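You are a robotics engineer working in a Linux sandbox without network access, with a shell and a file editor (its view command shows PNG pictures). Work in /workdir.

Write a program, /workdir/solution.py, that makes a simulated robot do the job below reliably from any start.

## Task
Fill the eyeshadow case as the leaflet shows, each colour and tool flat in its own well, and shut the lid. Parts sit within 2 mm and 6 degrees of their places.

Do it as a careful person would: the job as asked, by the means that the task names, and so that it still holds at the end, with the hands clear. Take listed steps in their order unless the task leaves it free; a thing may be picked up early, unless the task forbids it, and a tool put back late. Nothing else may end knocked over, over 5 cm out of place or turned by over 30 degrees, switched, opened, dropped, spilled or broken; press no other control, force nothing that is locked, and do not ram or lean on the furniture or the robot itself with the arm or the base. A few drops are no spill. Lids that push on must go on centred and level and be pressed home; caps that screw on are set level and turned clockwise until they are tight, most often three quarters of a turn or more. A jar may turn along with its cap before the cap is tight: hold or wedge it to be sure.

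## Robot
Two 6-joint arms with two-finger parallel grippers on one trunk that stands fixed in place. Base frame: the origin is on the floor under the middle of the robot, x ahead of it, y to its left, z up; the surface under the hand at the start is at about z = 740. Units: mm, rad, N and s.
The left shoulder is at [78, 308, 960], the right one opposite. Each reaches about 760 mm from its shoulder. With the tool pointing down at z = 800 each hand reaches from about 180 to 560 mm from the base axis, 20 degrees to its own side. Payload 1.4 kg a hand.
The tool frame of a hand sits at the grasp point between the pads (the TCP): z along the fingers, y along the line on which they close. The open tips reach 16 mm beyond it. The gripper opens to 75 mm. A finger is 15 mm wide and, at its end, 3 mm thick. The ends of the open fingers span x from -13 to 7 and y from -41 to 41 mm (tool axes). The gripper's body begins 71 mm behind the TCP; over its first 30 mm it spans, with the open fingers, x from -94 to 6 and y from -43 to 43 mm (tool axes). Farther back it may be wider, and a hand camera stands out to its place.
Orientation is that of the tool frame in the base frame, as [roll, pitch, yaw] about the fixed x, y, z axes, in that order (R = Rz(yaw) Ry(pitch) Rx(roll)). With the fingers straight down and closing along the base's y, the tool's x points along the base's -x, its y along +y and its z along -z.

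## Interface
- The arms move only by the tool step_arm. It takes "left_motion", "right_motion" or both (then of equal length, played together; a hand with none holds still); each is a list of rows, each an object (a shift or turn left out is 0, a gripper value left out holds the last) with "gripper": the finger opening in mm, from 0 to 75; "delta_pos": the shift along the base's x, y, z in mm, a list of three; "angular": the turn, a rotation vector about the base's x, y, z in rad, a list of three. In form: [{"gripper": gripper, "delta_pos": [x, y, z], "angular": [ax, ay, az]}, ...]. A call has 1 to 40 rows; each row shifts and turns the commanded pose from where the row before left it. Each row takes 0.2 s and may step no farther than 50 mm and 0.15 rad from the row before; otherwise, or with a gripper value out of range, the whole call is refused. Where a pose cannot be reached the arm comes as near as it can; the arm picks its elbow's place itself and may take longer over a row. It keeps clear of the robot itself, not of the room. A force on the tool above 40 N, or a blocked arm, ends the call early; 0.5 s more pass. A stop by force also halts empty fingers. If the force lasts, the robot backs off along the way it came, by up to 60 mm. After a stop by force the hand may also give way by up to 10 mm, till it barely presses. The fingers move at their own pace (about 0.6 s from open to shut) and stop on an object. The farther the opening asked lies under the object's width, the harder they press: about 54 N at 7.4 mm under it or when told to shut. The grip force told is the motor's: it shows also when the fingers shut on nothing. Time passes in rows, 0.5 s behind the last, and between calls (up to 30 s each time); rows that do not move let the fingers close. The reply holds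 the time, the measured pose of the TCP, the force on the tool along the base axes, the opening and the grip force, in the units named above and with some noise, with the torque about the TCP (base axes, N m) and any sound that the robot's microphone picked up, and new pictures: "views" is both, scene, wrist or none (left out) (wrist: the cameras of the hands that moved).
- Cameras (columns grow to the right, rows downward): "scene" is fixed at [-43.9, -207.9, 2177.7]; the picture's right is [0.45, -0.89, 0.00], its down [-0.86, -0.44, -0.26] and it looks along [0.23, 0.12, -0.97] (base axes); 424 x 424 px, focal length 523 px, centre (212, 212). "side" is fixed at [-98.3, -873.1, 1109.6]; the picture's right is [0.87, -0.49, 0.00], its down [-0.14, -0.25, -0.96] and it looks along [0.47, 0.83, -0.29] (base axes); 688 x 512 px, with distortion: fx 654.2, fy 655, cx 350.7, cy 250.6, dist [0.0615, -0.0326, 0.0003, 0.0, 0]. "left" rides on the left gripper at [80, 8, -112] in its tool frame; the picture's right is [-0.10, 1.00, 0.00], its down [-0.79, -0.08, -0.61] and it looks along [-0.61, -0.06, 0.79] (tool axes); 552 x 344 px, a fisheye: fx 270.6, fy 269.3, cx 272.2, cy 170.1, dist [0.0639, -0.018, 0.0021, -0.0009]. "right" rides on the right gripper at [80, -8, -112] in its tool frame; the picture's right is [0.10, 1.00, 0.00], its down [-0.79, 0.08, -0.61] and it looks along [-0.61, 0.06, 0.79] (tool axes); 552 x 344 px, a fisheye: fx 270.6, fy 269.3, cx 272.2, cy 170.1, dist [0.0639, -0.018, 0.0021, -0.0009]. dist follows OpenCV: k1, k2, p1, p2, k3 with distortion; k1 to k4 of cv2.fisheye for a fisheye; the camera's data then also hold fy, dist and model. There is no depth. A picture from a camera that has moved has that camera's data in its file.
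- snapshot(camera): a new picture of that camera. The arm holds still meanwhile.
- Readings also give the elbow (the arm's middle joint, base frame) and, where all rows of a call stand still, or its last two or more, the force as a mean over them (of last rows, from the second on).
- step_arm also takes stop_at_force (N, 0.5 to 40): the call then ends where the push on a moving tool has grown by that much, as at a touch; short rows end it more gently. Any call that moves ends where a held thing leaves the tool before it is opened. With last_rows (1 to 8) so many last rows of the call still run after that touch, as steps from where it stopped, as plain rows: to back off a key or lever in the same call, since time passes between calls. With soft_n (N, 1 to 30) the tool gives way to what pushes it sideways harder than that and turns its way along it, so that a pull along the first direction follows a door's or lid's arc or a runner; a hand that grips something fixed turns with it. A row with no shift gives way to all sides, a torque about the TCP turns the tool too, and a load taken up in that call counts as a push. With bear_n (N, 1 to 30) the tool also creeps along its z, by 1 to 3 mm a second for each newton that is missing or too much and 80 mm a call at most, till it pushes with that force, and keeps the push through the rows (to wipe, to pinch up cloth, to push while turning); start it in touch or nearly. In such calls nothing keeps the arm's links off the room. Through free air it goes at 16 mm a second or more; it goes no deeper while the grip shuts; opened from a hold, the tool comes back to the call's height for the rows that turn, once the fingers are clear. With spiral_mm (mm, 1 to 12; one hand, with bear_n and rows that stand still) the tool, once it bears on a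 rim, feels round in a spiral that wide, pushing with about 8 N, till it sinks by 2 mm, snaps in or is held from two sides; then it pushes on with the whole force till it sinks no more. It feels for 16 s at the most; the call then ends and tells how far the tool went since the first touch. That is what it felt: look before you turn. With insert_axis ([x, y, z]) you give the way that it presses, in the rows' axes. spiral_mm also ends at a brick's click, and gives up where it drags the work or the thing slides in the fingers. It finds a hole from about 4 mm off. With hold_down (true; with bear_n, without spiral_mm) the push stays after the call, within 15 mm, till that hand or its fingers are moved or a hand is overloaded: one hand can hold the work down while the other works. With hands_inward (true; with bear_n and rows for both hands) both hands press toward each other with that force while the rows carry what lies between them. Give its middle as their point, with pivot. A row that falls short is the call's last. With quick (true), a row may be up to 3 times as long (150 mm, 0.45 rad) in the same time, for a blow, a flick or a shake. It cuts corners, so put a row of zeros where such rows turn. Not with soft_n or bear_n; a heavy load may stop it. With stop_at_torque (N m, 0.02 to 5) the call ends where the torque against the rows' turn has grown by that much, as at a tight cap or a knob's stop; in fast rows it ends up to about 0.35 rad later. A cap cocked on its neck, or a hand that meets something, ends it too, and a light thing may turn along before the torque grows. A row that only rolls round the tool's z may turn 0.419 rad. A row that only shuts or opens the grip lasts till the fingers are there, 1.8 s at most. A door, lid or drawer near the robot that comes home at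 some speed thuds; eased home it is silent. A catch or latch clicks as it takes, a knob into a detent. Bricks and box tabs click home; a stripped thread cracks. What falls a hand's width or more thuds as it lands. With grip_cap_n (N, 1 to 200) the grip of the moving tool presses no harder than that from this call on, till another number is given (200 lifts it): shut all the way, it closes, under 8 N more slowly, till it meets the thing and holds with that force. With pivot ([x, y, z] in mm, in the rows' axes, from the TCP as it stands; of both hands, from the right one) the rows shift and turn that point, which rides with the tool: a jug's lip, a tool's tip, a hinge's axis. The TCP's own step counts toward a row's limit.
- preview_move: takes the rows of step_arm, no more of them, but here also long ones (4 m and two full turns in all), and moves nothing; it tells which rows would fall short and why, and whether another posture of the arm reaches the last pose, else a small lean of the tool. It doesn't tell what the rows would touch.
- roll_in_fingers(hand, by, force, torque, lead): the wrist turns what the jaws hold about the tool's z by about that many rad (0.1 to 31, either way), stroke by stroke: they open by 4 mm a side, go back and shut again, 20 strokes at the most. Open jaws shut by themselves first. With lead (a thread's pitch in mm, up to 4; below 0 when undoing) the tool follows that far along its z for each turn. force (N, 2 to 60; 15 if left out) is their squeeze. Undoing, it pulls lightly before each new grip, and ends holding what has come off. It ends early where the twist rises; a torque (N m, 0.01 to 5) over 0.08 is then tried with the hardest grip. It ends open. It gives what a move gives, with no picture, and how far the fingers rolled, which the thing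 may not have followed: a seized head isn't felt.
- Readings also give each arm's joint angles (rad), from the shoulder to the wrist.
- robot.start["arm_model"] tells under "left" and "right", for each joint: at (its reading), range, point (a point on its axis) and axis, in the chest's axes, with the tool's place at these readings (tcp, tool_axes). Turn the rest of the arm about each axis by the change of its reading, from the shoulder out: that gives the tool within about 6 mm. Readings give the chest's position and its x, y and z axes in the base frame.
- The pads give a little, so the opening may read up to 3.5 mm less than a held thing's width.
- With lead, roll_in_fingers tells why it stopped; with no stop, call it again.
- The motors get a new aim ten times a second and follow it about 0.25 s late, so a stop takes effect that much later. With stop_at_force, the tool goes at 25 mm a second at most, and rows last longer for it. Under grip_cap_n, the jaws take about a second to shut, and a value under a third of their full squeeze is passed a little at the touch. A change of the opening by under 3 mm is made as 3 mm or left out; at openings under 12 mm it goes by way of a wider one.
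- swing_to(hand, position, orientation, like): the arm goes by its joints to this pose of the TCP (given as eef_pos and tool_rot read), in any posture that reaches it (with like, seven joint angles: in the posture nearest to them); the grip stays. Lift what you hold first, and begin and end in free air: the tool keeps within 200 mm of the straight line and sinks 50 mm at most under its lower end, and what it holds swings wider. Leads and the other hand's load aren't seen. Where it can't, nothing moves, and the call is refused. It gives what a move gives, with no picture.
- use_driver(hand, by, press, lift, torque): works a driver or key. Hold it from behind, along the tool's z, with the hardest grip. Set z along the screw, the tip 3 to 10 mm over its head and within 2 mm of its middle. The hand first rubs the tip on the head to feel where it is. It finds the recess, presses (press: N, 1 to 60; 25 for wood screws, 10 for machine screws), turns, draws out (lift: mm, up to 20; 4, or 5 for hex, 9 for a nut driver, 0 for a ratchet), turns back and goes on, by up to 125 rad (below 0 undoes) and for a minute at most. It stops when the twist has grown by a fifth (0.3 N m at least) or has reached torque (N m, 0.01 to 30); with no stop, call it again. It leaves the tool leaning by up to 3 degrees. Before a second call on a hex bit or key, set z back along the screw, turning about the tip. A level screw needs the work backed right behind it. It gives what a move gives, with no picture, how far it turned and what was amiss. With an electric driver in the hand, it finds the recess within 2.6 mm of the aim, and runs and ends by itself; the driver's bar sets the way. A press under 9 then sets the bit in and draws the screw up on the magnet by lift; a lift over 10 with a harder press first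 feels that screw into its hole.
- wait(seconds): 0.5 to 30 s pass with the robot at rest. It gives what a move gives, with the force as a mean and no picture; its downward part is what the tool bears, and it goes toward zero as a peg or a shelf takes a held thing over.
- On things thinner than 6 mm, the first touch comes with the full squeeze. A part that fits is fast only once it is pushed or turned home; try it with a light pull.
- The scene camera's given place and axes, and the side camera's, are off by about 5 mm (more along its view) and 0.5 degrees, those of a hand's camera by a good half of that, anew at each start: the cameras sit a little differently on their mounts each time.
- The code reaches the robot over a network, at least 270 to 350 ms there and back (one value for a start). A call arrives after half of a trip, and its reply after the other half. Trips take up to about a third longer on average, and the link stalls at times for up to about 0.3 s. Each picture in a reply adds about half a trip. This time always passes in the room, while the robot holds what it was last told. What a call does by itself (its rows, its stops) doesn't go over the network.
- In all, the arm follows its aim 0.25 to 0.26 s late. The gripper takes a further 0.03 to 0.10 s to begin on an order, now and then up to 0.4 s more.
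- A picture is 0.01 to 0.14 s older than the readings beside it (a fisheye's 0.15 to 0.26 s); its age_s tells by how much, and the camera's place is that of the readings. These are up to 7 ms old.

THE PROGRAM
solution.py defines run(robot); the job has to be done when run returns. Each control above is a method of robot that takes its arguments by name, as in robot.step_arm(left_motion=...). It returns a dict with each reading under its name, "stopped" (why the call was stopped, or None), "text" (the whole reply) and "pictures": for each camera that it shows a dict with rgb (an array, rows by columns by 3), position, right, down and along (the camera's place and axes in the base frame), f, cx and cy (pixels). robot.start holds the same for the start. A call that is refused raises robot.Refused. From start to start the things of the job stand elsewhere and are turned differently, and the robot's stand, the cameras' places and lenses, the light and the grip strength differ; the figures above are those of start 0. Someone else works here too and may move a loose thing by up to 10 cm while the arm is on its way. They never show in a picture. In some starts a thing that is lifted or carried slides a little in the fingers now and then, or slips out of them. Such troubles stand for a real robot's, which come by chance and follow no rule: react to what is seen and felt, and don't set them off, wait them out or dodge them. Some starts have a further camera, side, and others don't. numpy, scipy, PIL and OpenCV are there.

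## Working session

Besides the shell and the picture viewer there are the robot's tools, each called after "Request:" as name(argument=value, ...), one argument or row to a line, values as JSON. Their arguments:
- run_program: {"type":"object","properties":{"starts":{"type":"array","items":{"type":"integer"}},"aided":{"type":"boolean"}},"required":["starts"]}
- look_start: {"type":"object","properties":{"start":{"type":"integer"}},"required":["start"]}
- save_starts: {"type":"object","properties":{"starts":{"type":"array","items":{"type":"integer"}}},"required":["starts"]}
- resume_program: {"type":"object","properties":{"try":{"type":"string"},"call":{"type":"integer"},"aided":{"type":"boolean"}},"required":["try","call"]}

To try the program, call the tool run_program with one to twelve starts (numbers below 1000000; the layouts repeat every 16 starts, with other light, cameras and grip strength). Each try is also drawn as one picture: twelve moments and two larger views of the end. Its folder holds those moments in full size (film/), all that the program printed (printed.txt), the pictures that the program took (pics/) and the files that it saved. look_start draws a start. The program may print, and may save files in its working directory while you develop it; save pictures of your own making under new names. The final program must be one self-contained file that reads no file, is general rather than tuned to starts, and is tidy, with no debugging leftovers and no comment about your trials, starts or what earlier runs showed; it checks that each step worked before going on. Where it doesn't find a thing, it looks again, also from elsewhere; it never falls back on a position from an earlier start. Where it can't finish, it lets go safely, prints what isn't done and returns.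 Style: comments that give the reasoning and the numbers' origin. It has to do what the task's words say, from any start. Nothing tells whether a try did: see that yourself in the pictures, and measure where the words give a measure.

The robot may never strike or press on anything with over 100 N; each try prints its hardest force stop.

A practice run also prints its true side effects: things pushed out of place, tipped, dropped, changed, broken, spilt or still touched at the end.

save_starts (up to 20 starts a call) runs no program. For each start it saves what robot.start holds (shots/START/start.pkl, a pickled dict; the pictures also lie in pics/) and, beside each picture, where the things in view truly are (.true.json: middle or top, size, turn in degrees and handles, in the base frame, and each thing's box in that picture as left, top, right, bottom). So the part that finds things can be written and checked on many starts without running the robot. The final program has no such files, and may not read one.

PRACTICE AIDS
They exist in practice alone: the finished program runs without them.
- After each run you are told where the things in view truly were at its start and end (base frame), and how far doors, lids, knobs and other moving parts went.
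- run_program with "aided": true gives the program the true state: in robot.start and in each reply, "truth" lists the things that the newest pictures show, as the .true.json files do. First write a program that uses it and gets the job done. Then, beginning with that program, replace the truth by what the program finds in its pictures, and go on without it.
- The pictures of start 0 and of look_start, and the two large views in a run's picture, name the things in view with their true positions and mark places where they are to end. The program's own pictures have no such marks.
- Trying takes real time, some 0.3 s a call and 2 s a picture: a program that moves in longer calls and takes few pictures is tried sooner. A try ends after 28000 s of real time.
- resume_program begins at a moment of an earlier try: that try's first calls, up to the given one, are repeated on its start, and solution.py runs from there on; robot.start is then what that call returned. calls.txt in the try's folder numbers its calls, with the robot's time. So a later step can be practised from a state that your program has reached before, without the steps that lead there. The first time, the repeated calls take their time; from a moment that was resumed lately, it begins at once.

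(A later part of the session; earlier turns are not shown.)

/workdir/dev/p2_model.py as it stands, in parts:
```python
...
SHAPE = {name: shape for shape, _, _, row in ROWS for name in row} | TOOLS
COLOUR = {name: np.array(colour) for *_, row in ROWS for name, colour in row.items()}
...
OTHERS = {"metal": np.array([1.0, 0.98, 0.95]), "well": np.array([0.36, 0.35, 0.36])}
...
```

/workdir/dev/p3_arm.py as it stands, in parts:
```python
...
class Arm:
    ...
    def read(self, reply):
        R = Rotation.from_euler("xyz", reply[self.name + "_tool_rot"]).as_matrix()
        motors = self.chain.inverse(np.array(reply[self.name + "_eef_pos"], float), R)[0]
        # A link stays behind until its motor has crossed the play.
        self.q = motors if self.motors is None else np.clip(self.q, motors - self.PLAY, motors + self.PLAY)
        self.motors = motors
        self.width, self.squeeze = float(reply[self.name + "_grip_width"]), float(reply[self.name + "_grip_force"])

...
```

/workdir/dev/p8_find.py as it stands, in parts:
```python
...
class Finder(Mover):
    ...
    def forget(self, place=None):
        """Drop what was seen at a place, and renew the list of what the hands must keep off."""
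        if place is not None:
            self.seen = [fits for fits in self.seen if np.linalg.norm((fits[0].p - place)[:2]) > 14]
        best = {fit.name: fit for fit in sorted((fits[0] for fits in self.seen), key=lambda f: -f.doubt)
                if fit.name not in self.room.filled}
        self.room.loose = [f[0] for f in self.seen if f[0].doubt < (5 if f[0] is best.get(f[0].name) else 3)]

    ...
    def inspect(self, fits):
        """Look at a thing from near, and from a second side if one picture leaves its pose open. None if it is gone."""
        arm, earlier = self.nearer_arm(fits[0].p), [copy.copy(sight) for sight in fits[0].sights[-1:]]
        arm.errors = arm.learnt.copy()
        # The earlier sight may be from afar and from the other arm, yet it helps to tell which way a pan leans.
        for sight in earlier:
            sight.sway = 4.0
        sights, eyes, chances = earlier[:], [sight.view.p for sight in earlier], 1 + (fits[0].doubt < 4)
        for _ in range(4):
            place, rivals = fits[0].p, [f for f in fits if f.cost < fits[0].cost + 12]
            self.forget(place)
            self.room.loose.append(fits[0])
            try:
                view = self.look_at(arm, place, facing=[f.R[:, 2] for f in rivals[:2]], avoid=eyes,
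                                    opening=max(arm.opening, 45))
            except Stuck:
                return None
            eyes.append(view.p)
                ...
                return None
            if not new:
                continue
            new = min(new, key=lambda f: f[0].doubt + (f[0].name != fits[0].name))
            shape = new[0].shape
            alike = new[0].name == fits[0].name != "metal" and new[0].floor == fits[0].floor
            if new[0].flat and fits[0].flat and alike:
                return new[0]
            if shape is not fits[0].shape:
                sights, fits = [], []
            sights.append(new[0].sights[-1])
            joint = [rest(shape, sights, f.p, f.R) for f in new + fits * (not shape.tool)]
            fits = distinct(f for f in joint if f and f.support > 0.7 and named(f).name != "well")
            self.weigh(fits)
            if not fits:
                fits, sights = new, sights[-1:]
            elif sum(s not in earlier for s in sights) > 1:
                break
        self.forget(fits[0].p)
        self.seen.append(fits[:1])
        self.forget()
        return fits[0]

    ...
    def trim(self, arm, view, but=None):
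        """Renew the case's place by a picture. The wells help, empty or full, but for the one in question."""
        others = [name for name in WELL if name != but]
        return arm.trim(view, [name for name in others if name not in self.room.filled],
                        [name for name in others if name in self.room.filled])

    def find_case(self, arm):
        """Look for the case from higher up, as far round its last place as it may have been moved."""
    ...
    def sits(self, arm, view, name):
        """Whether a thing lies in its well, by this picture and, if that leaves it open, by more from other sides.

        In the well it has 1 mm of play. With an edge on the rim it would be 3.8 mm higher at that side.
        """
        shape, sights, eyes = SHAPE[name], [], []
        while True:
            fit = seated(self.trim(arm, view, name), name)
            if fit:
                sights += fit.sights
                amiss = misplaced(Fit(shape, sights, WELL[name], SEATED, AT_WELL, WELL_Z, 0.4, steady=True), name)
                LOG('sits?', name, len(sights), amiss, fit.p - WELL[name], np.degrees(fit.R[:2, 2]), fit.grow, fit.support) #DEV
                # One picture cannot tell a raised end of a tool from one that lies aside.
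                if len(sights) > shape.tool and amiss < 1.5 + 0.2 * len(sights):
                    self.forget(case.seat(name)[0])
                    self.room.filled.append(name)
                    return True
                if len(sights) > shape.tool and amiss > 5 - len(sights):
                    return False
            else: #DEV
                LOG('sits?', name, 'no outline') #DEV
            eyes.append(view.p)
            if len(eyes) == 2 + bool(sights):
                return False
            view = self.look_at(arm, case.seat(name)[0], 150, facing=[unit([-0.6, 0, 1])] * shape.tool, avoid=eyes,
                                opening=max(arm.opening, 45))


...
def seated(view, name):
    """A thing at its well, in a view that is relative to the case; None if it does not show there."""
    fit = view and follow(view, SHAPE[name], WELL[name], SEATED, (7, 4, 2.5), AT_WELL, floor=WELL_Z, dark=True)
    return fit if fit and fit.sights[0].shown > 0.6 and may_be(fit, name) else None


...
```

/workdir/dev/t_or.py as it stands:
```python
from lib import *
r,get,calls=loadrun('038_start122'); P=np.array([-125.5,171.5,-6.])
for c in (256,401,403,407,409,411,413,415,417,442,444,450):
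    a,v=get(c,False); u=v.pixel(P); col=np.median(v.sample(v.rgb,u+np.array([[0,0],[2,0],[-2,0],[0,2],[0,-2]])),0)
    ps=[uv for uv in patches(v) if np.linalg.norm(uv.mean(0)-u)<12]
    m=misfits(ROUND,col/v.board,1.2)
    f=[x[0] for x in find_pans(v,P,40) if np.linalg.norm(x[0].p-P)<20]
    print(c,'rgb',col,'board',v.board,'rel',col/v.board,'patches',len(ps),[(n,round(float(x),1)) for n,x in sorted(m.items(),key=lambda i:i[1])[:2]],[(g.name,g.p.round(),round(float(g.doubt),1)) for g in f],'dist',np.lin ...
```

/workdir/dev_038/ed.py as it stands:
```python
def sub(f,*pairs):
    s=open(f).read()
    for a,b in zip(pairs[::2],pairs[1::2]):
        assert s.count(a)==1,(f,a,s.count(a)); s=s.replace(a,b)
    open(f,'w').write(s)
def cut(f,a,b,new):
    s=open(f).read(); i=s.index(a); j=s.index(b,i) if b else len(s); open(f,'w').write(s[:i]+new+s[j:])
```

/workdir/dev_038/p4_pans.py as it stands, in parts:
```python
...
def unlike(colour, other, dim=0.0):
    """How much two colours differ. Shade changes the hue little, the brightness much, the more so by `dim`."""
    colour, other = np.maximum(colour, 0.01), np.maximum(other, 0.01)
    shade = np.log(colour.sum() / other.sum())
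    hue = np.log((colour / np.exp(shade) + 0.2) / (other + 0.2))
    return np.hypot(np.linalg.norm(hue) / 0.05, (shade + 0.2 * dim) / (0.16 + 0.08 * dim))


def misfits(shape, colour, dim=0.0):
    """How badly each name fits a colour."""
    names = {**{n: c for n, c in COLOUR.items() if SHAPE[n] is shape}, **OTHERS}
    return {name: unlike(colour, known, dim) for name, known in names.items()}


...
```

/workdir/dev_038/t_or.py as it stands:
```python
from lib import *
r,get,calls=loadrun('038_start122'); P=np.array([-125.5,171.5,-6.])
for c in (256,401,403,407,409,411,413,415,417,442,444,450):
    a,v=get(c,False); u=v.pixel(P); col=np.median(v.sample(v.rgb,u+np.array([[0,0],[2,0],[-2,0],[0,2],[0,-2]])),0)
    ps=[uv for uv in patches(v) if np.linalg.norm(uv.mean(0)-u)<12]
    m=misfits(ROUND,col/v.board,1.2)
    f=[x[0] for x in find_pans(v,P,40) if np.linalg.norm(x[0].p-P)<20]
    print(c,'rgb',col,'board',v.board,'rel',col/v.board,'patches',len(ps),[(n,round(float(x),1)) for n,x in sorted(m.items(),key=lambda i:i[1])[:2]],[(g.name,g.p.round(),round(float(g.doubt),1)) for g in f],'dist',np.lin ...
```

```bash
cd /workdir/dev; cat > t_col3.py <<'E'
from lib import *
O=pickle.load(open('col2.pkl','rb'))
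for run,c,n,tilt,col,p,nn,vd in O:
    m=misfits(SHAPE[n],col,max(tilt,0))
    best=min(m,key=m.get)
    if m[n]>2.2 or best!=n: print(run,c,n,round(np.degrees(tilt)),col,COLOUR[n],'misfit',round(float(m[n]),1),best,round(float(m[best]),1),'n',nn,'facing',round(float(nn@vd),2),p.round())
print(len(O),np.percentile([misfits(SHAPE[o[2]],o[4],o[3])[o[2]] for o in O],[50,90,99]))
E
python3 t_col3.py; python3 t_or.py; sed -n 1,12p p4_pans.py
```

```text
038_start127 40 orange 98 [1.21 0.59 0.18] [1.5  0.76 0.28] misfit 2.4 orange 2.4 n [ 0.93 -0.34 -0.14] facing 0.41 [-121.  -20.   -6.]
038_start127 144 orange 87 [1.15 0.54 0.14] [1.5  0.76 0.28] misfit 3.8 orange 3.8 n [ 0.79 -0.62  0.05] facing 0.53 [-120.  -18.   -6.]
038_start127 401 orange 33 [1.06 0.5  0.15] [1.5  0.76 0.28] misfit 3.0 orange 3.0 n [0.55 0.02 0.84] facing 0.84 [-122.  -21.   -5.]
038_start127 487 blue 34 [0.4  0.57 1.1 ] [0.32 0.55 1.15] misfit 3.0 blue 3.0 n [0.01 0.56 0.83] facing 0.32 [151. 353.  -4.]
038_start125 584 blue 34 [0.37 0.55 1.09] [0.32 0.55 1.15] misfit 2.2 blue 2.2 n [0.   0.56 0.83] facing 0.35 [104. 354.  -5.]
038_start125 586 blue 34 [0.26 0.36 0.68] [0.32 0.55 1.15] misfit 3.6 blue 3.6 n [0.01 0.56 0.83] facing 0.4 [107. 352.  -5.]
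038_start124 325 blue 34 [0.37 0.54 1.06] [0.32 0.55 1.15] misfit 2.3 blue 2.3 n [0.01 0.56 0.83] facing 0.35 [ 57. 353.  -5.]
038_start122 314 orange 89 [1.1  0.51 0.15] [1.5  0.76 0.28] misfit 3.0 orange 3.0 n [-1.    0.06  0.01] facing 0.48 [-125.  171.   -6.]
038_start122 378 orange 91 [1.1  0.51 0.15] [1.5  0.76 0.28] misfit 2.8 orange 2.8 n [-1.    0.07 -0.01] facing 0.45 [-125.  171.   -6.]
038_start122 382 orange 89 [0.95 0.44 0.13] [1.5  0.76 0.28] misfit 3.1 orange 3.1 n [-1.    0.06  0.01] facing 0.43 [-126.  169.   -6.]
038_start122 415 orange 90 [0.92 0.4  0.09] [1.5  0.76 0.28] misfit 5.9 orange 5.9 n [-1.    0.05  0.01] facing 0.76 [-125.  171.   -6.]
038_start122 507 orange 89 [0.94 0.41 0.09] [1.5  0.76 0.28] misfit 6.2 orange 6.2 n [-1.    0.06  0.01] facing 0.76 [-125.  171.   -6.]
038_start122 545 orange 90 [0.98 0.45 0.13] [1.5  0.76 0.28] misfit 3.1 orange 3.1 n [-1.    0.06  0.01] facing 0.48 [-125.  171.   -6.]
038_start119 523 teal 91 [0.2  0.77 0.79] [0.19 0.93 0.95] misfit 2.5 teal 2.5 n [ 0.95  0.32 -0.02] facing 0.37 [-119.  273.   -6.]
038_start117 368 orange 44 [1.43 0.74 0.35] [1.5  0.76 0.28] misfit 2.9 orange 2.9 n [0.01 0.69 0.72] facing 0.24 [109. 350.  -4.]
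038_start117 397 orange 43 [1.12 0.52 0.17] [1.5  0.76 0.28] misfit 2.2 orange 2.2 n [0.01 0.68 0.73] facing 0.49 [107. 352.  -4.]
038_start117 425 orange 43 [1.01 0.47 0.14] [1.5  0.76 0.28] misfit 3.1 orange 3.1 n [0.02 0.68 0.74] facing 0.72 [106. 355.  -4.]
038_start117 655 black 41 [0.24 0.24 0.25] [0.22 0.21 0.22] misfit 1.3 well 1.2 n [-0.66 -0.    0.75] facing 0.83 [-122.  302.   -4.]
038_start117 657 black 42 [0.28 0.27 0.29] [0.22 0.21 0.22] misfit 1.9 well 0.7 n [-0.67 -0.    0.74] facing 0.91 [-123.  301.   -4.]
038_start117 712 black 42 [0.24 0.24 0.26] [0.22 0.21 0.22] misfit 1.3 well 1.2 n [-0.66  0.    0.75] facing 1.0 [-125.  303.   -4.]
038_start114 401 orange 38 [1.06 0.5  0.15] [1.5  0.76 0.28] misfit 3.0 orange 3.0 n [0.02 0.62 0.78] facing 0.79 [ 64. 352.  -4.]
038_start114 406 orange 38 [1.17 0.55 0.17] [1.5  0.76 0.28] misfit 2.8 orange 2.8 n [0.01 0.61 0.79] facing 0.83 [ 65. 352.  -4.]
038_start114 408 orange 38 [1.02 0.48 0.14] [1.5  0.76 0.28] misfit 3.1 orange 3.1 n [0.03 0.62 0.78] facing 0.71 [ 62. 354.  -4.]
038_start114 412 orange 38 [1.09 0.51 0.16] [1.5  0.76 0.28] misfit 2.8 orange 2.8 n [0.01 0.62 0.78] facing 0.64 [ 65. 352.  -4.]
038_start113 465 orange 35 [1.22 0.59 0.18] [1.5  0.76 0.28] misfit 2.4 orange 2.4 n [0.01 0.57 0.82] facing 0.65 [ 21. 354.  -5.]
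032_start106 81 red 35 [0.97 0.17 0.21] [1.2  0.27 0.3 ] misfit 2.6 red 2.6 n [0.05 0.58 0.81] facing 0.97 [ 43. 354.  -5.]
032_start106 93 orange 90 [1.12 0.51 0.14] [1.5  0.76 0.28] misfit 3.8 orange 3.8 n [-1.    0.05 -0.01] facing 0.76 [-127.  172.   -6.]
030_start10 53 red 38 [0.86 0.16 0.18] [1.2  0.27 0.3 ] misfit 2.3 red 2.3 n [0.02 0.61 0.79] facing 0.57 [ 43. 354.  -4.]
029_start10 69 red 37 [0.87 0.16 0.19] [1.2  0.27 0.3 ] misfit 2.4 red 2.4 n [0.01 0.61 0.79] facing 0.58 [ 43. 354.  -4.]
109 [1.12 3.   5.72]
256 rgb [117.57  51.67  15.13] board [117.84 115.85 112.19] rel [1.   0.45 0.13] patches 1 [('orange', 3.3), ('yellow', 7.9)] [('orange', array([-126.,  171.,   -6.]), 2.7)] dist 150.0
401 rgb [122.77  53.69  14.14] board [132.63 129.97 126.35] rel [0.93 0.41 0.11] patches 1 [('orange', 4.3), ('yellow', 8.0)] [('orange', array([-125.,  172.,   -5.]), 7.2)] dist 173.0
403 rgb [123.05  53.15  13.33] board [126.74 123.59 120.87] rel [0.97 0.43 0.11] patches 1 [('orange', 4.8), ('yellow', 8.1)] [('orange', array([-127.,  169.,   -4.]), 7.0)] dist 174.0
407 rgb [127.97  58.64  21.5 ] board [122.38 119.6  116.28] rel [1.05 0.49 0.18] patches 1 [('orange', 1.1), ('brown', 7.6)] [('orange', array([-125.,  172.,   -6.]), 1.9)] dist 150.0
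409 rgb [131.89  59.99  21.27] board [133.37 130.16 126.25] rel [0.99 0.46 0.17] patches 1 [('orange', 1.4), ('brown', 7.8)] [('orange', array([-126.,  172.,   -6.]), 2.5)] dist 192.0
411 rgb [130.12  55.78  13.26] board [141.5  139.22 135.59] rel [0.92 0.4  0.1 ] patches 1 [('orange', 5.4), ('yellow', 8.5)] [('orange', array([-127.,  171.,   -6.]), 6.2)] dist 209.0
413 rgb [121.35  56.83  19.7 ] board [110.64 108.23 104.95] rel [1.1  0.53 0.19] patches 1 [('orange', 1.0), ('yellow', 7.4)] [('orange', array([-126.,  172.,   -6.]), 1.7)] dist 176.0
415 rgb [117.65  51.05  11.79] board [129.22 126.54 122.96] rel [0.91 0.4  0.1 ] patches 1 [('orange', 5.5), ('yellow', 8.3)] [] dist 174.0
417 rgb [128.    56.26  12.56] board [129.78 127.43 124.76] rel [0.99 0.44 0.1 ] patches 1 [('orange', 5.7), ('yellow', 8.2)] [('orange', array([-127.,  169.,   -4.]), 6.9)] dist 175.0
442 rgb [128.5   62.52  23.39] board [131.25 128.03 125.02] rel [0.98 0.49 0.19] patches 1 [('orange', 0.8), ('brown', 6.9)] [('orange', array([-125.,  171.,   -6.]), 1.8)] dist 176.0
444 rgb [116.43  50.35  11.83] board [129.19 127.02 123.63] rel [0.9 0.4 0.1] patches 1 [('orange', 5.5), ('yellow', 8.4)] [('orange', array([-126.,  172.,   -6.]), 7.1)] dist 174.0
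450 rgb [128.8   58.24  14.81] board [127.92 124.64 122.89] rel [1.01 0.47 0.12] patches 1 [('orange', 4.3), ('yellow', 7.5)] [('orange', array([-124.,  171.,   -7.]), 6.4)] dist 173.0


# ---------------------------------------------------------------- finding pans

# Brightness, and two colour differences that count double: the metal round the powder has every brightness.
OPPONENT = np.array([[1, 1, 1], [3, -3, 0], [1.7, 1.7, -3.4]], np.float32).T / 3


def board_colour(view):
    """The grey board's colour in this picture, against which all others are taken; None if it is not in sight."""
    x, y = np.meshgrid(np.arange(-100, 215, 12.0), np.arange(-330, 335, 12.0))
    X = np.stack([x.ravel(), y.ravel(), np.full(x.size, BOARD_Z)], 1)
```

```bash
cd /workdir/dev; cat > /tmp/e.py <<'E'
from ed import *
sub('p4_pans.py','''    """How badly each name fits a colour."""
    names = {**{n: c for n, c in COLOUR.items() if SHAPE[n] is shape}, **OTHERS}
    return {name: unlike(colour, known, dim) for name, known in names.items()}''','''    """How badly each name fits a colour. Powder that faces away from the lamps loses its sheen and looks richer."""
    names = {**{n: c for n, c in COLOUR.items() if SHAPE[n] is shape}, **OTHERS}
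    richer = {0.0, 0.08 * min(dim, 1), 0.17 * min(dim, 1)}
    return {name: min(unlike(colour, known + k * (known - known.mean()), dim) for k in richer)
            for name, known in names.items()}''')
E
python3 -c "exec(open('/tmp/e.py').read())"; python3 t_col3.py; python3 t_or.py; python3 - <<'E'
from lib import *
O=pickle.load(open('col2.pkl','rb'))
import collections
print(collections.Counter(o[2] for o in O))
g=[]
for run,c,n,tilt,col,p,nn,vd in O:
    m=misfits(SHAPE[n],col,tilt); o=min((k for k in m if k!=n and k!='well'),key=m.get); g.append((m[o]-m[n],n,o))
print(sorted(g)[:12])
for n in COLOUR:
    m=misfits(SHAPE[n],COLOUR[n]*.8,1.0); print(n,[(k,round(float(x),1)) for k,x in sorted(m.items(),key=lambda i:i[1])[:3]])
E
```

```text
038_start127 487 blue 34 [0.4  0.57 1.1 ] [0.32 0.55 1.15] misfit 3.0 blue 3.0 n [0.01 0.56 0.83] facing 0.32 [151. 353.  -4.]
038_start125 584 blue 34 [0.37 0.55 1.09] [0.32 0.55 1.15] misfit 2.2 blue 2.2 n [0.   0.56 0.83] facing 0.35 [104. 354.  -5.]
038_start125 586 blue 34 [0.26 0.36 0.68] [0.32 0.55 1.15] misfit 3.6 blue 3.6 n [0.01 0.56 0.83] facing 0.4 [107. 352.  -5.]
038_start124 325 blue 34 [0.37 0.54 1.06] [0.32 0.55 1.15] misfit 2.3 blue 2.3 n [0.01 0.56 0.83] facing 0.35 [ 57. 353.  -5.]
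038_start119 523 teal 91 [0.2  0.77 0.79] [0.19 0.93 0.95] misfit 2.5 teal 2.5 n [ 0.95  0.32 -0.02] facing 0.37 [-119.  273.   -6.]
038_start117 368 orange 44 [1.43 0.74 0.35] [1.5  0.76 0.28] misfit 2.9 orange 2.9 n [0.01 0.69 0.72] facing 0.24 [109. 350.  -4.]
038_start117 655 black 41 [0.24 0.24 0.25] [0.22 0.21 0.22] misfit 1.3 well 1.2 n [-0.66 -0.    0.75] facing 0.83 [-122.  302.   -4.]
038_start117 657 black 42 [0.28 0.27 0.29] [0.22 0.21 0.22] misfit 1.9 well 0.7 n [-0.67 -0.    0.74] facing 0.91 [-123.  301.   -4.]
038_start117 712 black 42 [0.24 0.24 0.26] [0.22 0.21 0.22] misfit 1.3 well 1.2 n [-0.66  0.    0.75] facing 1.0 [-125.  303.   -4.]
109 [0.91 1.52 3.02]
256 rgb [117.57  51.67  15.13] board [117.84 115.85 112.19] rel [1.   0.45 0.13] patches 1 [('orange', 1.6), ('brown', 7.8)] [('orange', array([-126.,  171.,   -6.]), 1.9)] dist 150.0
401 rgb [122.77  53.69  14.14] board [132.63 129.97 126.35] rel [0.93 0.41 0.11] patches 1 [('orange', 1.5), ('yellow', 8.0)] [('orange', array([-125.,  172.,   -5.]), 4.9)] dist 173.0
403 rgb [123.05  53.15  13.33] board [126.74 123.59 120.87] rel [0.97 0.43 0.11] patches 1 [('orange', 1.2), ('yellow', 8.0)] [('orange', array([-127.,  169.,   -4.]), 4.3)] dist 174.0
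407 rgb [127.97  58.64  21.5 ] board [122.38 119.6  116.28] rel [1.05 0.49 0.18] patches 1 [('orange', 1.1), ('brown', 6.0)] [('orange', array([-125.,  172.,   -6.]), 1.9)] dist 150.0
409 rgb [131.89  59.99  21.27] board [133.37 130.16 126.25] rel [0.99 0.46 0.17] patches 1 [('orange', 1.4), ('brown', 6.2)] [('orange', array([-126.,  172.,   -6.]), 2.2)] dist 192.0
411 rgb [130.12  55.78  13.26] board [141.5  139.22 135.59] rel [0.92 0.4  0.1 ] patches 1 [('orange', 1.6), ('yellow', 8.2)] [('orange', array([-127.,  171.,   -6.]), 2.5)] dist 209.0
413 rgb [121.35  56.83  19.7 ] board [110.64 108.23 104.95] rel [1.1  0.53 0.19] patches 1 [('orange', 1.0), ('brown', 6.3)] [('orange', array([-126.,  172.,   -6.]), 1.7)] dist 176.0
415 rgb [117.65  51.05  11.79] board [129.22 126.54 122.96] rel [0.91 0.4  0.1 ] patches 1 [('orange', 1.6), ('yellow', 8.0)] [('orange', array([-125.,  171.,   -6.]), 2.7)] dist 174.0
417 rgb [128.    56.26  12.56] board [129.78 127.43 124.76] rel [0.99 0.44 0.1 ] patches 1 [('orange', 1.4), ('yellow', 7.8)] [('orange', array([-127.,  169.,   -4.]), 4.1)] dist 175.0
442 rgb [128.5   62.52  23.39] board [131.25 128.03 125.02] rel [0.98 0.49 0.19] patches 1 [('orange', 0.8), ('brown', 5.3)] [('orange', array([-125.,  171.,   -6.]), 1.8)] dist 176.0
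444 rgb [116.43  50.35  11.83] board [129.19 127.02 123.63] rel [0.9 0.4 0.1] patches 1 [('orange', 1.6), ('yellow', 8.1)] [('orange', array([-126.,  172.,   -6.]), 2.8)] dist 174.0
450 rgb [128.8   58.24  14.81] board [127.92 124.64 122.89] rel [1.01 0.47 0.12] patches 1 [('orange', 1.0), ('yellow', 7.5)] [('orange', array([-124.,  171.,   -7.]), 5.1)] dist 173.0
Counter({'orange': 29, 'green': 15, 'blue': 15, 'pink': 12, 'bronze': 6, 'pearl': 6, 'black': 6, 'brown': 6, 'red': 6, 'champagne': 3, 'white': 3, 'rose': 1, 'teal': 1})
[(np.float64(0.02420150260281173), 'white', 'metal'), (np.float64(0.7528326696566103), 'white', 'metal'), (np.float64(0.8338215859742241), 'pearl', 'metal'), (np.float64(0.9374618700789284), 'pearl', 'metal'), (np.float64(0.9876151553683428), 'pearl', 'metal'), (np.float64(1.787629571935125), 'pearl', 'metal'), (np.float64(1.9478965971040627), 'pearl', 'metal'), (np.float64(1.9765612549030118), 'pearl', 'metal'), (np.float64(1.9984388639507586), 'white', 'metal'), (np.float64(2.0480771877396546), 'orange', 'brown'), (np.float64(2.6216892327194605), 'black', 'grey'), (np.float64(2.978516641998246), 'rose', 'pearl')]
pearl [('pearl', 0.1), ('metal', 1.6), ('rose', 3.7)]
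champagne [('champagne', 0.1), ('rose', 3.8), ('pearl', 4.6)]
rose [('rose', 0.1), ('pearl', 3.7), ('champagne', 3.8)]
bronze [('bronze', 0.1), ('champagne', 4.3), ('rose', 6.7)]
white [('white', 0.1), ('metal', 1.7), ('grey', 2.4)]
yellow [('yellow', 0.1), ('orange', 6.7), ('brown', 8.6)]
orange [('orange', 0.1), ('brown', 5.8), ('yellow', 7.1)]
red [('red', 0.1), ('brown', 9.8), ('orange', 11.6)]
pink [('pink', 0.1), ('metal', 6.3), ('grey', 6.7)]
purple [('purple', 0.1), ('black', 7.7), ('well', 8.3)]
green [('green', 0.1), ('black', 8.2), ('well', 8.7)]
teal [('teal', 0.1), ('blue', 10.3), ('black', 11.8)]
blue [('blue', 0.1), ('black', 10.2), ('teal', 10.5)]
grey [('grey', 0.1), ('metal', 1.7), ('white', 2.7)]
brown [('brown', 0.1), ('black', 7.1), ('well', 7.9)]
black [('black', 0.1), ('well', 2.2), ('grey', 5.9)]
```

```bash
cd /workdir/dev; cat > /tmp/e.py <<'E'
from ed import *
sub('p8_find.py','''            fit = seated(self.trim(arm, view, name), name)
            if fit:
                sights''','''            near = self.trim(arm, view, name)
            fit = seated(near, name)
            if fit:
                sights''',
'''            if len(eyes) == 2 + bool(sights):
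                return False
''','''            # If even a picture taken for the purpose does not show the case at its place, it has been pushed.
            if len(eyes) == 2 and not near:
                self.find_case(arm)
            elif len(eyes) >= 2 + bool(sights):
                return False
''',
'''            if shape is not fits[0].shape:
                sights, fits = [], []
''','''            if shape is not fits[0].shape:
                sights, fits = [], []
            doubts.setdefault(new[0].name, []).append(new[0].doubt)
''',
'''        for _ in range(4):
            place, rivals''','''        doubts = {}
        for _ in range(4):
            place, rivals''',
'''        self.forget(fits[0].p)
        self.seen.append(fits[:1])
''','''        # One poor picture does not undo a good one from near that gave the same name.
        fits[0].doubt = (fits[0].doubt + min([fits[0].doubt, *doubts.get(fits[0].name, [])])) / 2
        self.forget(fits[0].p)
        self.seen.append(fits[:1])
''')
E
python3 -c "exec(open('/tmp/e.py').read())"; cat e_full.py e_cap.py; cat build.py; cat p6_move.py
```

```text
CAP=3900
CAP=420
_entries=entries
def entries(room,grip,name):
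    w=_entries(room,grip,name)
    if not w and name=='brush' and _S.get('dumps',0)<400:
        _S['dumps']=_S.get('dumps',0)+1
        j=_S['job']
        _pk.dump(dict(errors=[a.errors for a in j.arms], origin=j.arms[0].origin, yaw=j.arms[0].yaw, leaflet=room.leaflet, loose=[(f.name, f.p, f.R, f.doubt) for f in room.loose], filled=room.filled, case=(case.p,case.R), refused=[a.refused for a in j.arms], grip=(grip.arm.name,grip.found,grip.p,grip.R,grip.width,grip.at,grip.axes)), open('noentry.pkl', 'wb'))
    return w
import glob,sys,re,os
os.chdir(os.path.dirname(os.path.abspath(__file__)))
src=''.join(open(f).read() for f in sorted(glob.glob('p[0-9]_*.py')))
if 'final' in sys.argv: src=''.join(l for l in src.splitlines(True) if '#DEV' not in l)
else: src+=open('devtail.py').read()+''.join(open(f).read() for f in sys.argv[1:])
compile(src,'s','exec'); open('../solution.py','w').write(src); print(len(src.splitlines()),'lines')


# ---------------------------------------------------------------- moving

class Stuck(Exception):
    """A step cannot be done from where things are."""


class Mover:
    """The two arms, moved one at a time while the other waits at its side of the table."""

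    def __init__(self, robot):
        self.robot = robot
        self.arms = [Arm(name, robot.start) for name in HANDS]
        self.room, self.busy, self.reply, self.clicked = None, None, robot.start, False

    def note_reply(self, reply):
        self.reply = reply
        self.clicked |= "click" in reply["text"]
        for arm in self.arms:
            arm.read(reply)

    def send(self, arm, aims=(), still=0, opening=None, learn=0.25, **options):
        """Run the arm through these aims, then `still` rows with a new opening if given. False if it ended early."""
        before = arm.q
        pairs = arm.rows(aims, arm.opening) if len(aims) else []
        arm.opening = arm.opening if opening is None else float(np.clip(opening, 0, 75))
        pairs += [({"gripper": arm.opening}, pairs[-1][1] if pairs else arm.command)] * still
        arm.steps += len(pairs)
        for k in range(0, len(pairs), 40):
            motion = {arm.name + "_motion": [row for row, _ in pairs[k:k + 40]]}
            self.note_reply(self.robot.step_arm(**motion, **options))
            # After a stop, or a row that fell short, the robot counts the next shift from about where the tool is.
            if self.reply["stopped"] or "out of reach" in self.reply["text"]:
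                LOG('STOPPED', self.reply["stopped"], arm.name, arm.pose()[0], arm.pose()[1][:, 2], np.degrees(arm.q).round()) #DEV
                arm.command, arm.adrift = arm.chain.forward(arm.motors), True
                return False
            arm.command = pairs[k:k + 40][-1][1]
        # A joint that has just moved trails its aim by its friction.
        lag = arm.aim - arm.motors
        for k, way in enumerate((-1, 1)):
            likely = (way * lag > 0.1 * arm.FRICTION) & (way * lag < 2.2 * arm.FRICTION)
            fresh = (way * (arm.q - before) > 0.004) & (not arm.adrift) & likely
            arm.lag[k] += learn * fresh * (lag - arm.lag[k])
        return True

    def anchor(self, arm):
        """In free air: give the command as a whole pose, so that the robot and the program agree on it again."""
        p, R = arm.command
        try:
            self.note_reply(self.robot.swing_to(hand=arm.name, position=p.tolist(),
                                                like=self.reply[arm.name + "_joint angles"],
                                                orientation=Rotation.from_matrix(R).as_euler("xyz").tolist()))
            arm.adrift, arm.steps = bool(self.reply["stopped"]), 0
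        except self.robot.Refused:
            LOG('anchor refused') #DEV
            pass  # nothing has moved, and the next journey tries again

    def look(self, arm):
        """The view of a hand's camera. A picture is older than its readings, so the arm has to have stood still."""
        for _ in range(4):
            before = arm.pose()[0]
            self.send(arm, still=1, learn=0, views="wrist")
            if arm.name in self.reply["pictures"] and np.linalg.norm(arm.pose()[0] - before) < 1.0:
                break
            LOG('not still', arm.pose()[0] - before) #DEV
        pictures = self.reply["pictures"] or self.robot.snapshot(camera=arm.name)["pictures"]
        return arm.view(pictures[arm.name])

    def grip(self, arm, opening):
        """Move the fingers alone. Their jolt shakes the joints toward the aim, so that is first set where they are."""
        self.send(arm, [arm.motors] * 2, still=2, opening=opening, learn=0)

    def glide(self, arm, p, R, speed=12):
        """One short move, with allowance for friction."""
        goal = arm.nearest(p, R)
        return self.send(arm, arm.paced([goal + arm.lead(goal - arm.q, 0.8)], speed), still=1)

    def settle(self, arm, p, R, beyond=0.0):
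        """Come down on a pose from 7 mm over it, and go on for `beyond` mm.

        A joint that starts from rest jumps by a millimetre or two, but one that has run for a while trails its
        aim steadily. So each joint backs off and comes in from a known side, those not needed for sinking first.
        Gives by how much the tool misses the pose, or None if the robot did not go through with the move.
        """
        goal = arm.nearest(p, R)
        down = arm.nearest(p - UP, R) - goal
        sinking = np.abs(down) > 0.0008
        way = np.where(sinking, np.sign(down), [1, 1, -1, 1, 1, 1])
        start = goal - way * np.maximum(7 * np.abs(down), 0.006 + 2 * arm.PLAY)
        ahead, behind = arm.lead(way), arm.lead(-way)
        first = start + np.where((arm.q - start) * way < -0.002, ahead, behind)
        count = max(2, int(np.linalg.norm(arm.pose()[0] - p) / 6))
        aims = [*np.linspace(arm.aim, first, count + 1)[1:], first]
        aims += [start + (goal - start) * np.where(sinking, k / 4, min(k / 2.5, 1)) + ahead for k in (0.3, 1, 2, 3, 4)]
        depths = np.linspace(0, beyond, int(np.ceil(beyond / 1.8)) + 1)[1:]
        aims += [goal + ahead + down * sinking * depth for depth in depths]
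        if not self.send(arm, aims, still=1, learn=0):
            arm.refused.append(goal)
            return None
        lag = arm.aim - arm.motors
        clean = (way * lag > 0) & (way * lag < 2.5 * arm.FRICTION) & (beyond == 0)
        for k, sense in enumerate((-1, 1)):
            arm.lag[k] += 0.5 * (clean & (way == sense)) * (lag - arm.lag[k])
        LOG('  settle', (arm.pose()[0] - p) @ turn([0, 0, arm.bearing(p)]), (goal - arm.q) * 1e3, (lag * 1e3).round(), sinking * way) #DEV
        return arm.pose()[0] - p

    def drag(self, arm, point, shift, press, pull):
        """Slide a point that touches the case by a few mm, and end with these forces (N) downward and onward.

        The wrist's two soft joints make the shift, and the shoulder bears down. The other joints only take their
        share of the load, and so stay where their friction holds them.
        """
        levers, move = arm.levers(point), np.zeros(6)
        move[3:5] = np.linalg.solve(levers[3:5, :2].T, shift[:2])
        move[1] = -(move @ levers)[2] / levers[1, 2]
        lead = arm.lead(np.r_[0, -levers[1, 2], 0, move[3:5] / 4, 0])
        pressing = arm.motors + lead * [1, 1, 1, 0, 0, 1] + levers @ (-press * UP) / arm.STIFFNESS
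        goal = arm.motors + move + lead + levers @ (pull * unit(shift) - press * UP) / arm.STIFFNESS
        return self.send(arm, np.linspace(pressing, goal, 8), still=2, learn=0)

    def scrape(self, arm, p, end, R):
        """Draw the fingertips along the ground from p, where they have just come down, to the end.

        Near full stretch the elbow swings far for any small shift, and its friction then lifts the tips. So the
        shoulder alone, with its lever of 700 mm, sets them on the ground, and the hand turns with the swivel.
        """
        shoulder, base, outward = np.eye(6)[1], arm.base(), heading(arm.bearing(p))
        for _ in range(3):
            drop = shoulder * (arm.pose()[0][2] - p[2] + 2) / 700
            if drop[1] > 0.003:
                self.send(arm, [arm.motors + drop + arm.lead(drop)], still=3, learn=0)
                LOG('  level', (arm.pose()[0] - p) @ turn([0, 0, arm.bearing(p)])) #DEV
        swing = UP * wrap(arm.bearing(end) - arm.bearing(p))
        inward = np.linalg.norm((p - base)[:2]) - np.linalg.norm((end - base)[:2])
        draw = -inward * (inward > 2) * outward
        way = np.array([arm.nearest(base + turn(k * swing) @ (p - base + k * draw), turn(k * swing) @ R)
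                        for k in np.linspace(0, 1, 6)])
        # The shoulder aims lower than its friction asks for, which bears down with about 1 N.
        aims = way - way[0] + arm.motors + [arm.lead(step) for step in np.gradient(way, axis=0)] + 0.014 * shoulder
        self.send(arm, arm.paced(aims, 4), still=1, learn=0)

    def route(self, arm, p, R):
        """Joint poses that lead to a pose, as low as is clear: what slips out on the way should not fall far."""
        (here, axes), goal, width = arm.pose(), arm.nearest(p, R), max(arm.width, arm.opening)
        points = np.concatenate([finger_points(width), body_points(width)])
        best = (-np.inf, None)
        for height in (-99, 33, 39, 48, 62, 90, 130, 170):
            # It may have to keep in front of the lid, and away from the robot.
            for near, far in ((-np.inf, np.inf), (-np.inf, 20), (-40, 20)):
                ends = [(at + UP * max(0, height - at[2]), a) for at, a in ((here, axes), (p, R))]
                between = [(np.r_[np.clip(at[0], near, far), at[1:]], a) for at, a in ends if not near < at[0] < far]
                corners = [arm.q] + [arm.nearest(*pose) for pose in ends[:1] + between + ends[1:]] + [goal]
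                way = [q for a, b in zip(corners[1:-2], corners[2:-1]) for q in np.linspace(a, b, 14)]
                X = np.array([at + points @ a.T for at, a in map(arm.pose, way)])
                gap = np.minimum(self.room.gap(X), X[..., 2] - ground(X, 5)).min(1)
                gap = np.minimum(gap, [arm.leeway(q) + 9 for q in way])
                # The arm strays some 10 mm from a fast path; a held pan hangs 5 mm below the tips.
                spare = gap.min() - min(16, max(gap[0], 6) - 1, max(gap[-1], 6) - 1) if height < 0 else gap.min() - 16
                if spare >= 0 and (height > 0 or gap.min() > 14 or np.linalg.norm(p - here) < 25):
                    return corners[1:]
                if gap.min() > best[0] + 2 and height > 0:
                    best = (gap.min(), corners[1:])
        LOG('tight route', best[0]) #DEV
        return best[1]

    def travel(self, arm, p, R, opening=None):
        """Go to a pose by a clear route, once the other arm is out of the way. False if the move ended early."""
        if self.busy not in (None, arm):
            self.park(self.busy)
        self.busy = arm
        if opening is not None:
            arm.opening = float(opening)
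        corners = self.route(arm, p, R)
        last = next((c for c in corners[-2::-1] if np.abs(c - corners[-1]).max() > 0.01), arm.q)
        # Coming down, the soft arm is late anyway; the allowance for friction is kept small.
        corners[-1] = corners[-1] + arm.lead(corners[-1] - last, 0.6)
        arrived = self.send(arm, arm.paced(corners, 42), still=1)
        if arrived and (arm.adrift or arm.steps > 150 and arm.opening > arm.width - 2):
            self.anchor(arm)
        elif not arrived and not self.reply["stopped"]:
            arm.refused.append(corners[-1])
        return arrived

    def park(self, arm):
        """Swing an arm out to its own side, 190 mm over the table and clear of the scene camera's view."""
        q = arm.chain.inverse(arm.chain.base * [1, 1, 0] + [170, 190 * arm.side, 930], tool_axes(0.84 * arm.side))[0]
        self.send(arm, arm.paced(self.route(arm, *arm.pose(q)) if self.room else [q], 45))
        self.busy = None

    def look_at(self, arm, target, distance=175, facing=(), avoid=(), opening=None):
        """A picture of a place. The camera should see the sides `facing`, and `avoid` looking as from these places."""
        place, _ = arm.mount()
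        width = arm.opening if opening is None else opening
        options = []
        for yaw in arm.bearing(target) + rad([0, -30, 30, -60, 60, -90, 90, -110, 110]):
            for pitch in rad([0, 15, 30, 42, -18, -36]):
                R = tool_axes(yaw, pitch)
                # The picture is free of the fingers up to 29 degrees from the tool's axis, and wide to the sides.
                for aside in (0, -0.5, 0.5):
                    sight = R @ unit([-0.33, aside, 1])
                    for far in (1, 1.25, 1.6, 2.1):
                        p = target - sight * distance * far - R @ place
                        cost = 3 * (far - 1) + abs(aside) + 0.2 * abs(wrap(yaw - arm.bearing(target)))
                        cost += sum(12 * max(0, 0.75 + sight @ n) for n in facing)
                        cost += sum(14 * max(0, 0.5 - np.linalg.norm(sight - unit(target - eye))) for eye in avoid)
                        options += [(cost, p, R)] * int(22 < p[2] < 260)
        best = (np.inf,)
        for cost, p, R in sorted(options, key=lambda option: option[0]):
            if cost > best[0]:
                break
            cost += 0.5 * arm.effort(p, R)
            if cost < best[0] and self.room.stand(np.linspace(p + R @ place, target, 20)).min() > 15:
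                cost += 2 * self.room.crowding(p - 10 * UP, R, width)
                best = min(best, (cost, p, R), key=lambda option: option[0])
        if best[0] == np.inf:
            raise Stuck("there is no clear place to look from")
        self.travel(arm, *best[1:], opening)
        return self.look(arm)
```

```bash
cd /workdir; python3 dev/build.py final && cp solution.py final_039.py && awk 'length>120' solution.py | head; python3 -m pyflakes solution.py 2>/dev/null | head; python3 dev/build.py e_full.py
```

```text
2411 lines
2512 lines
```

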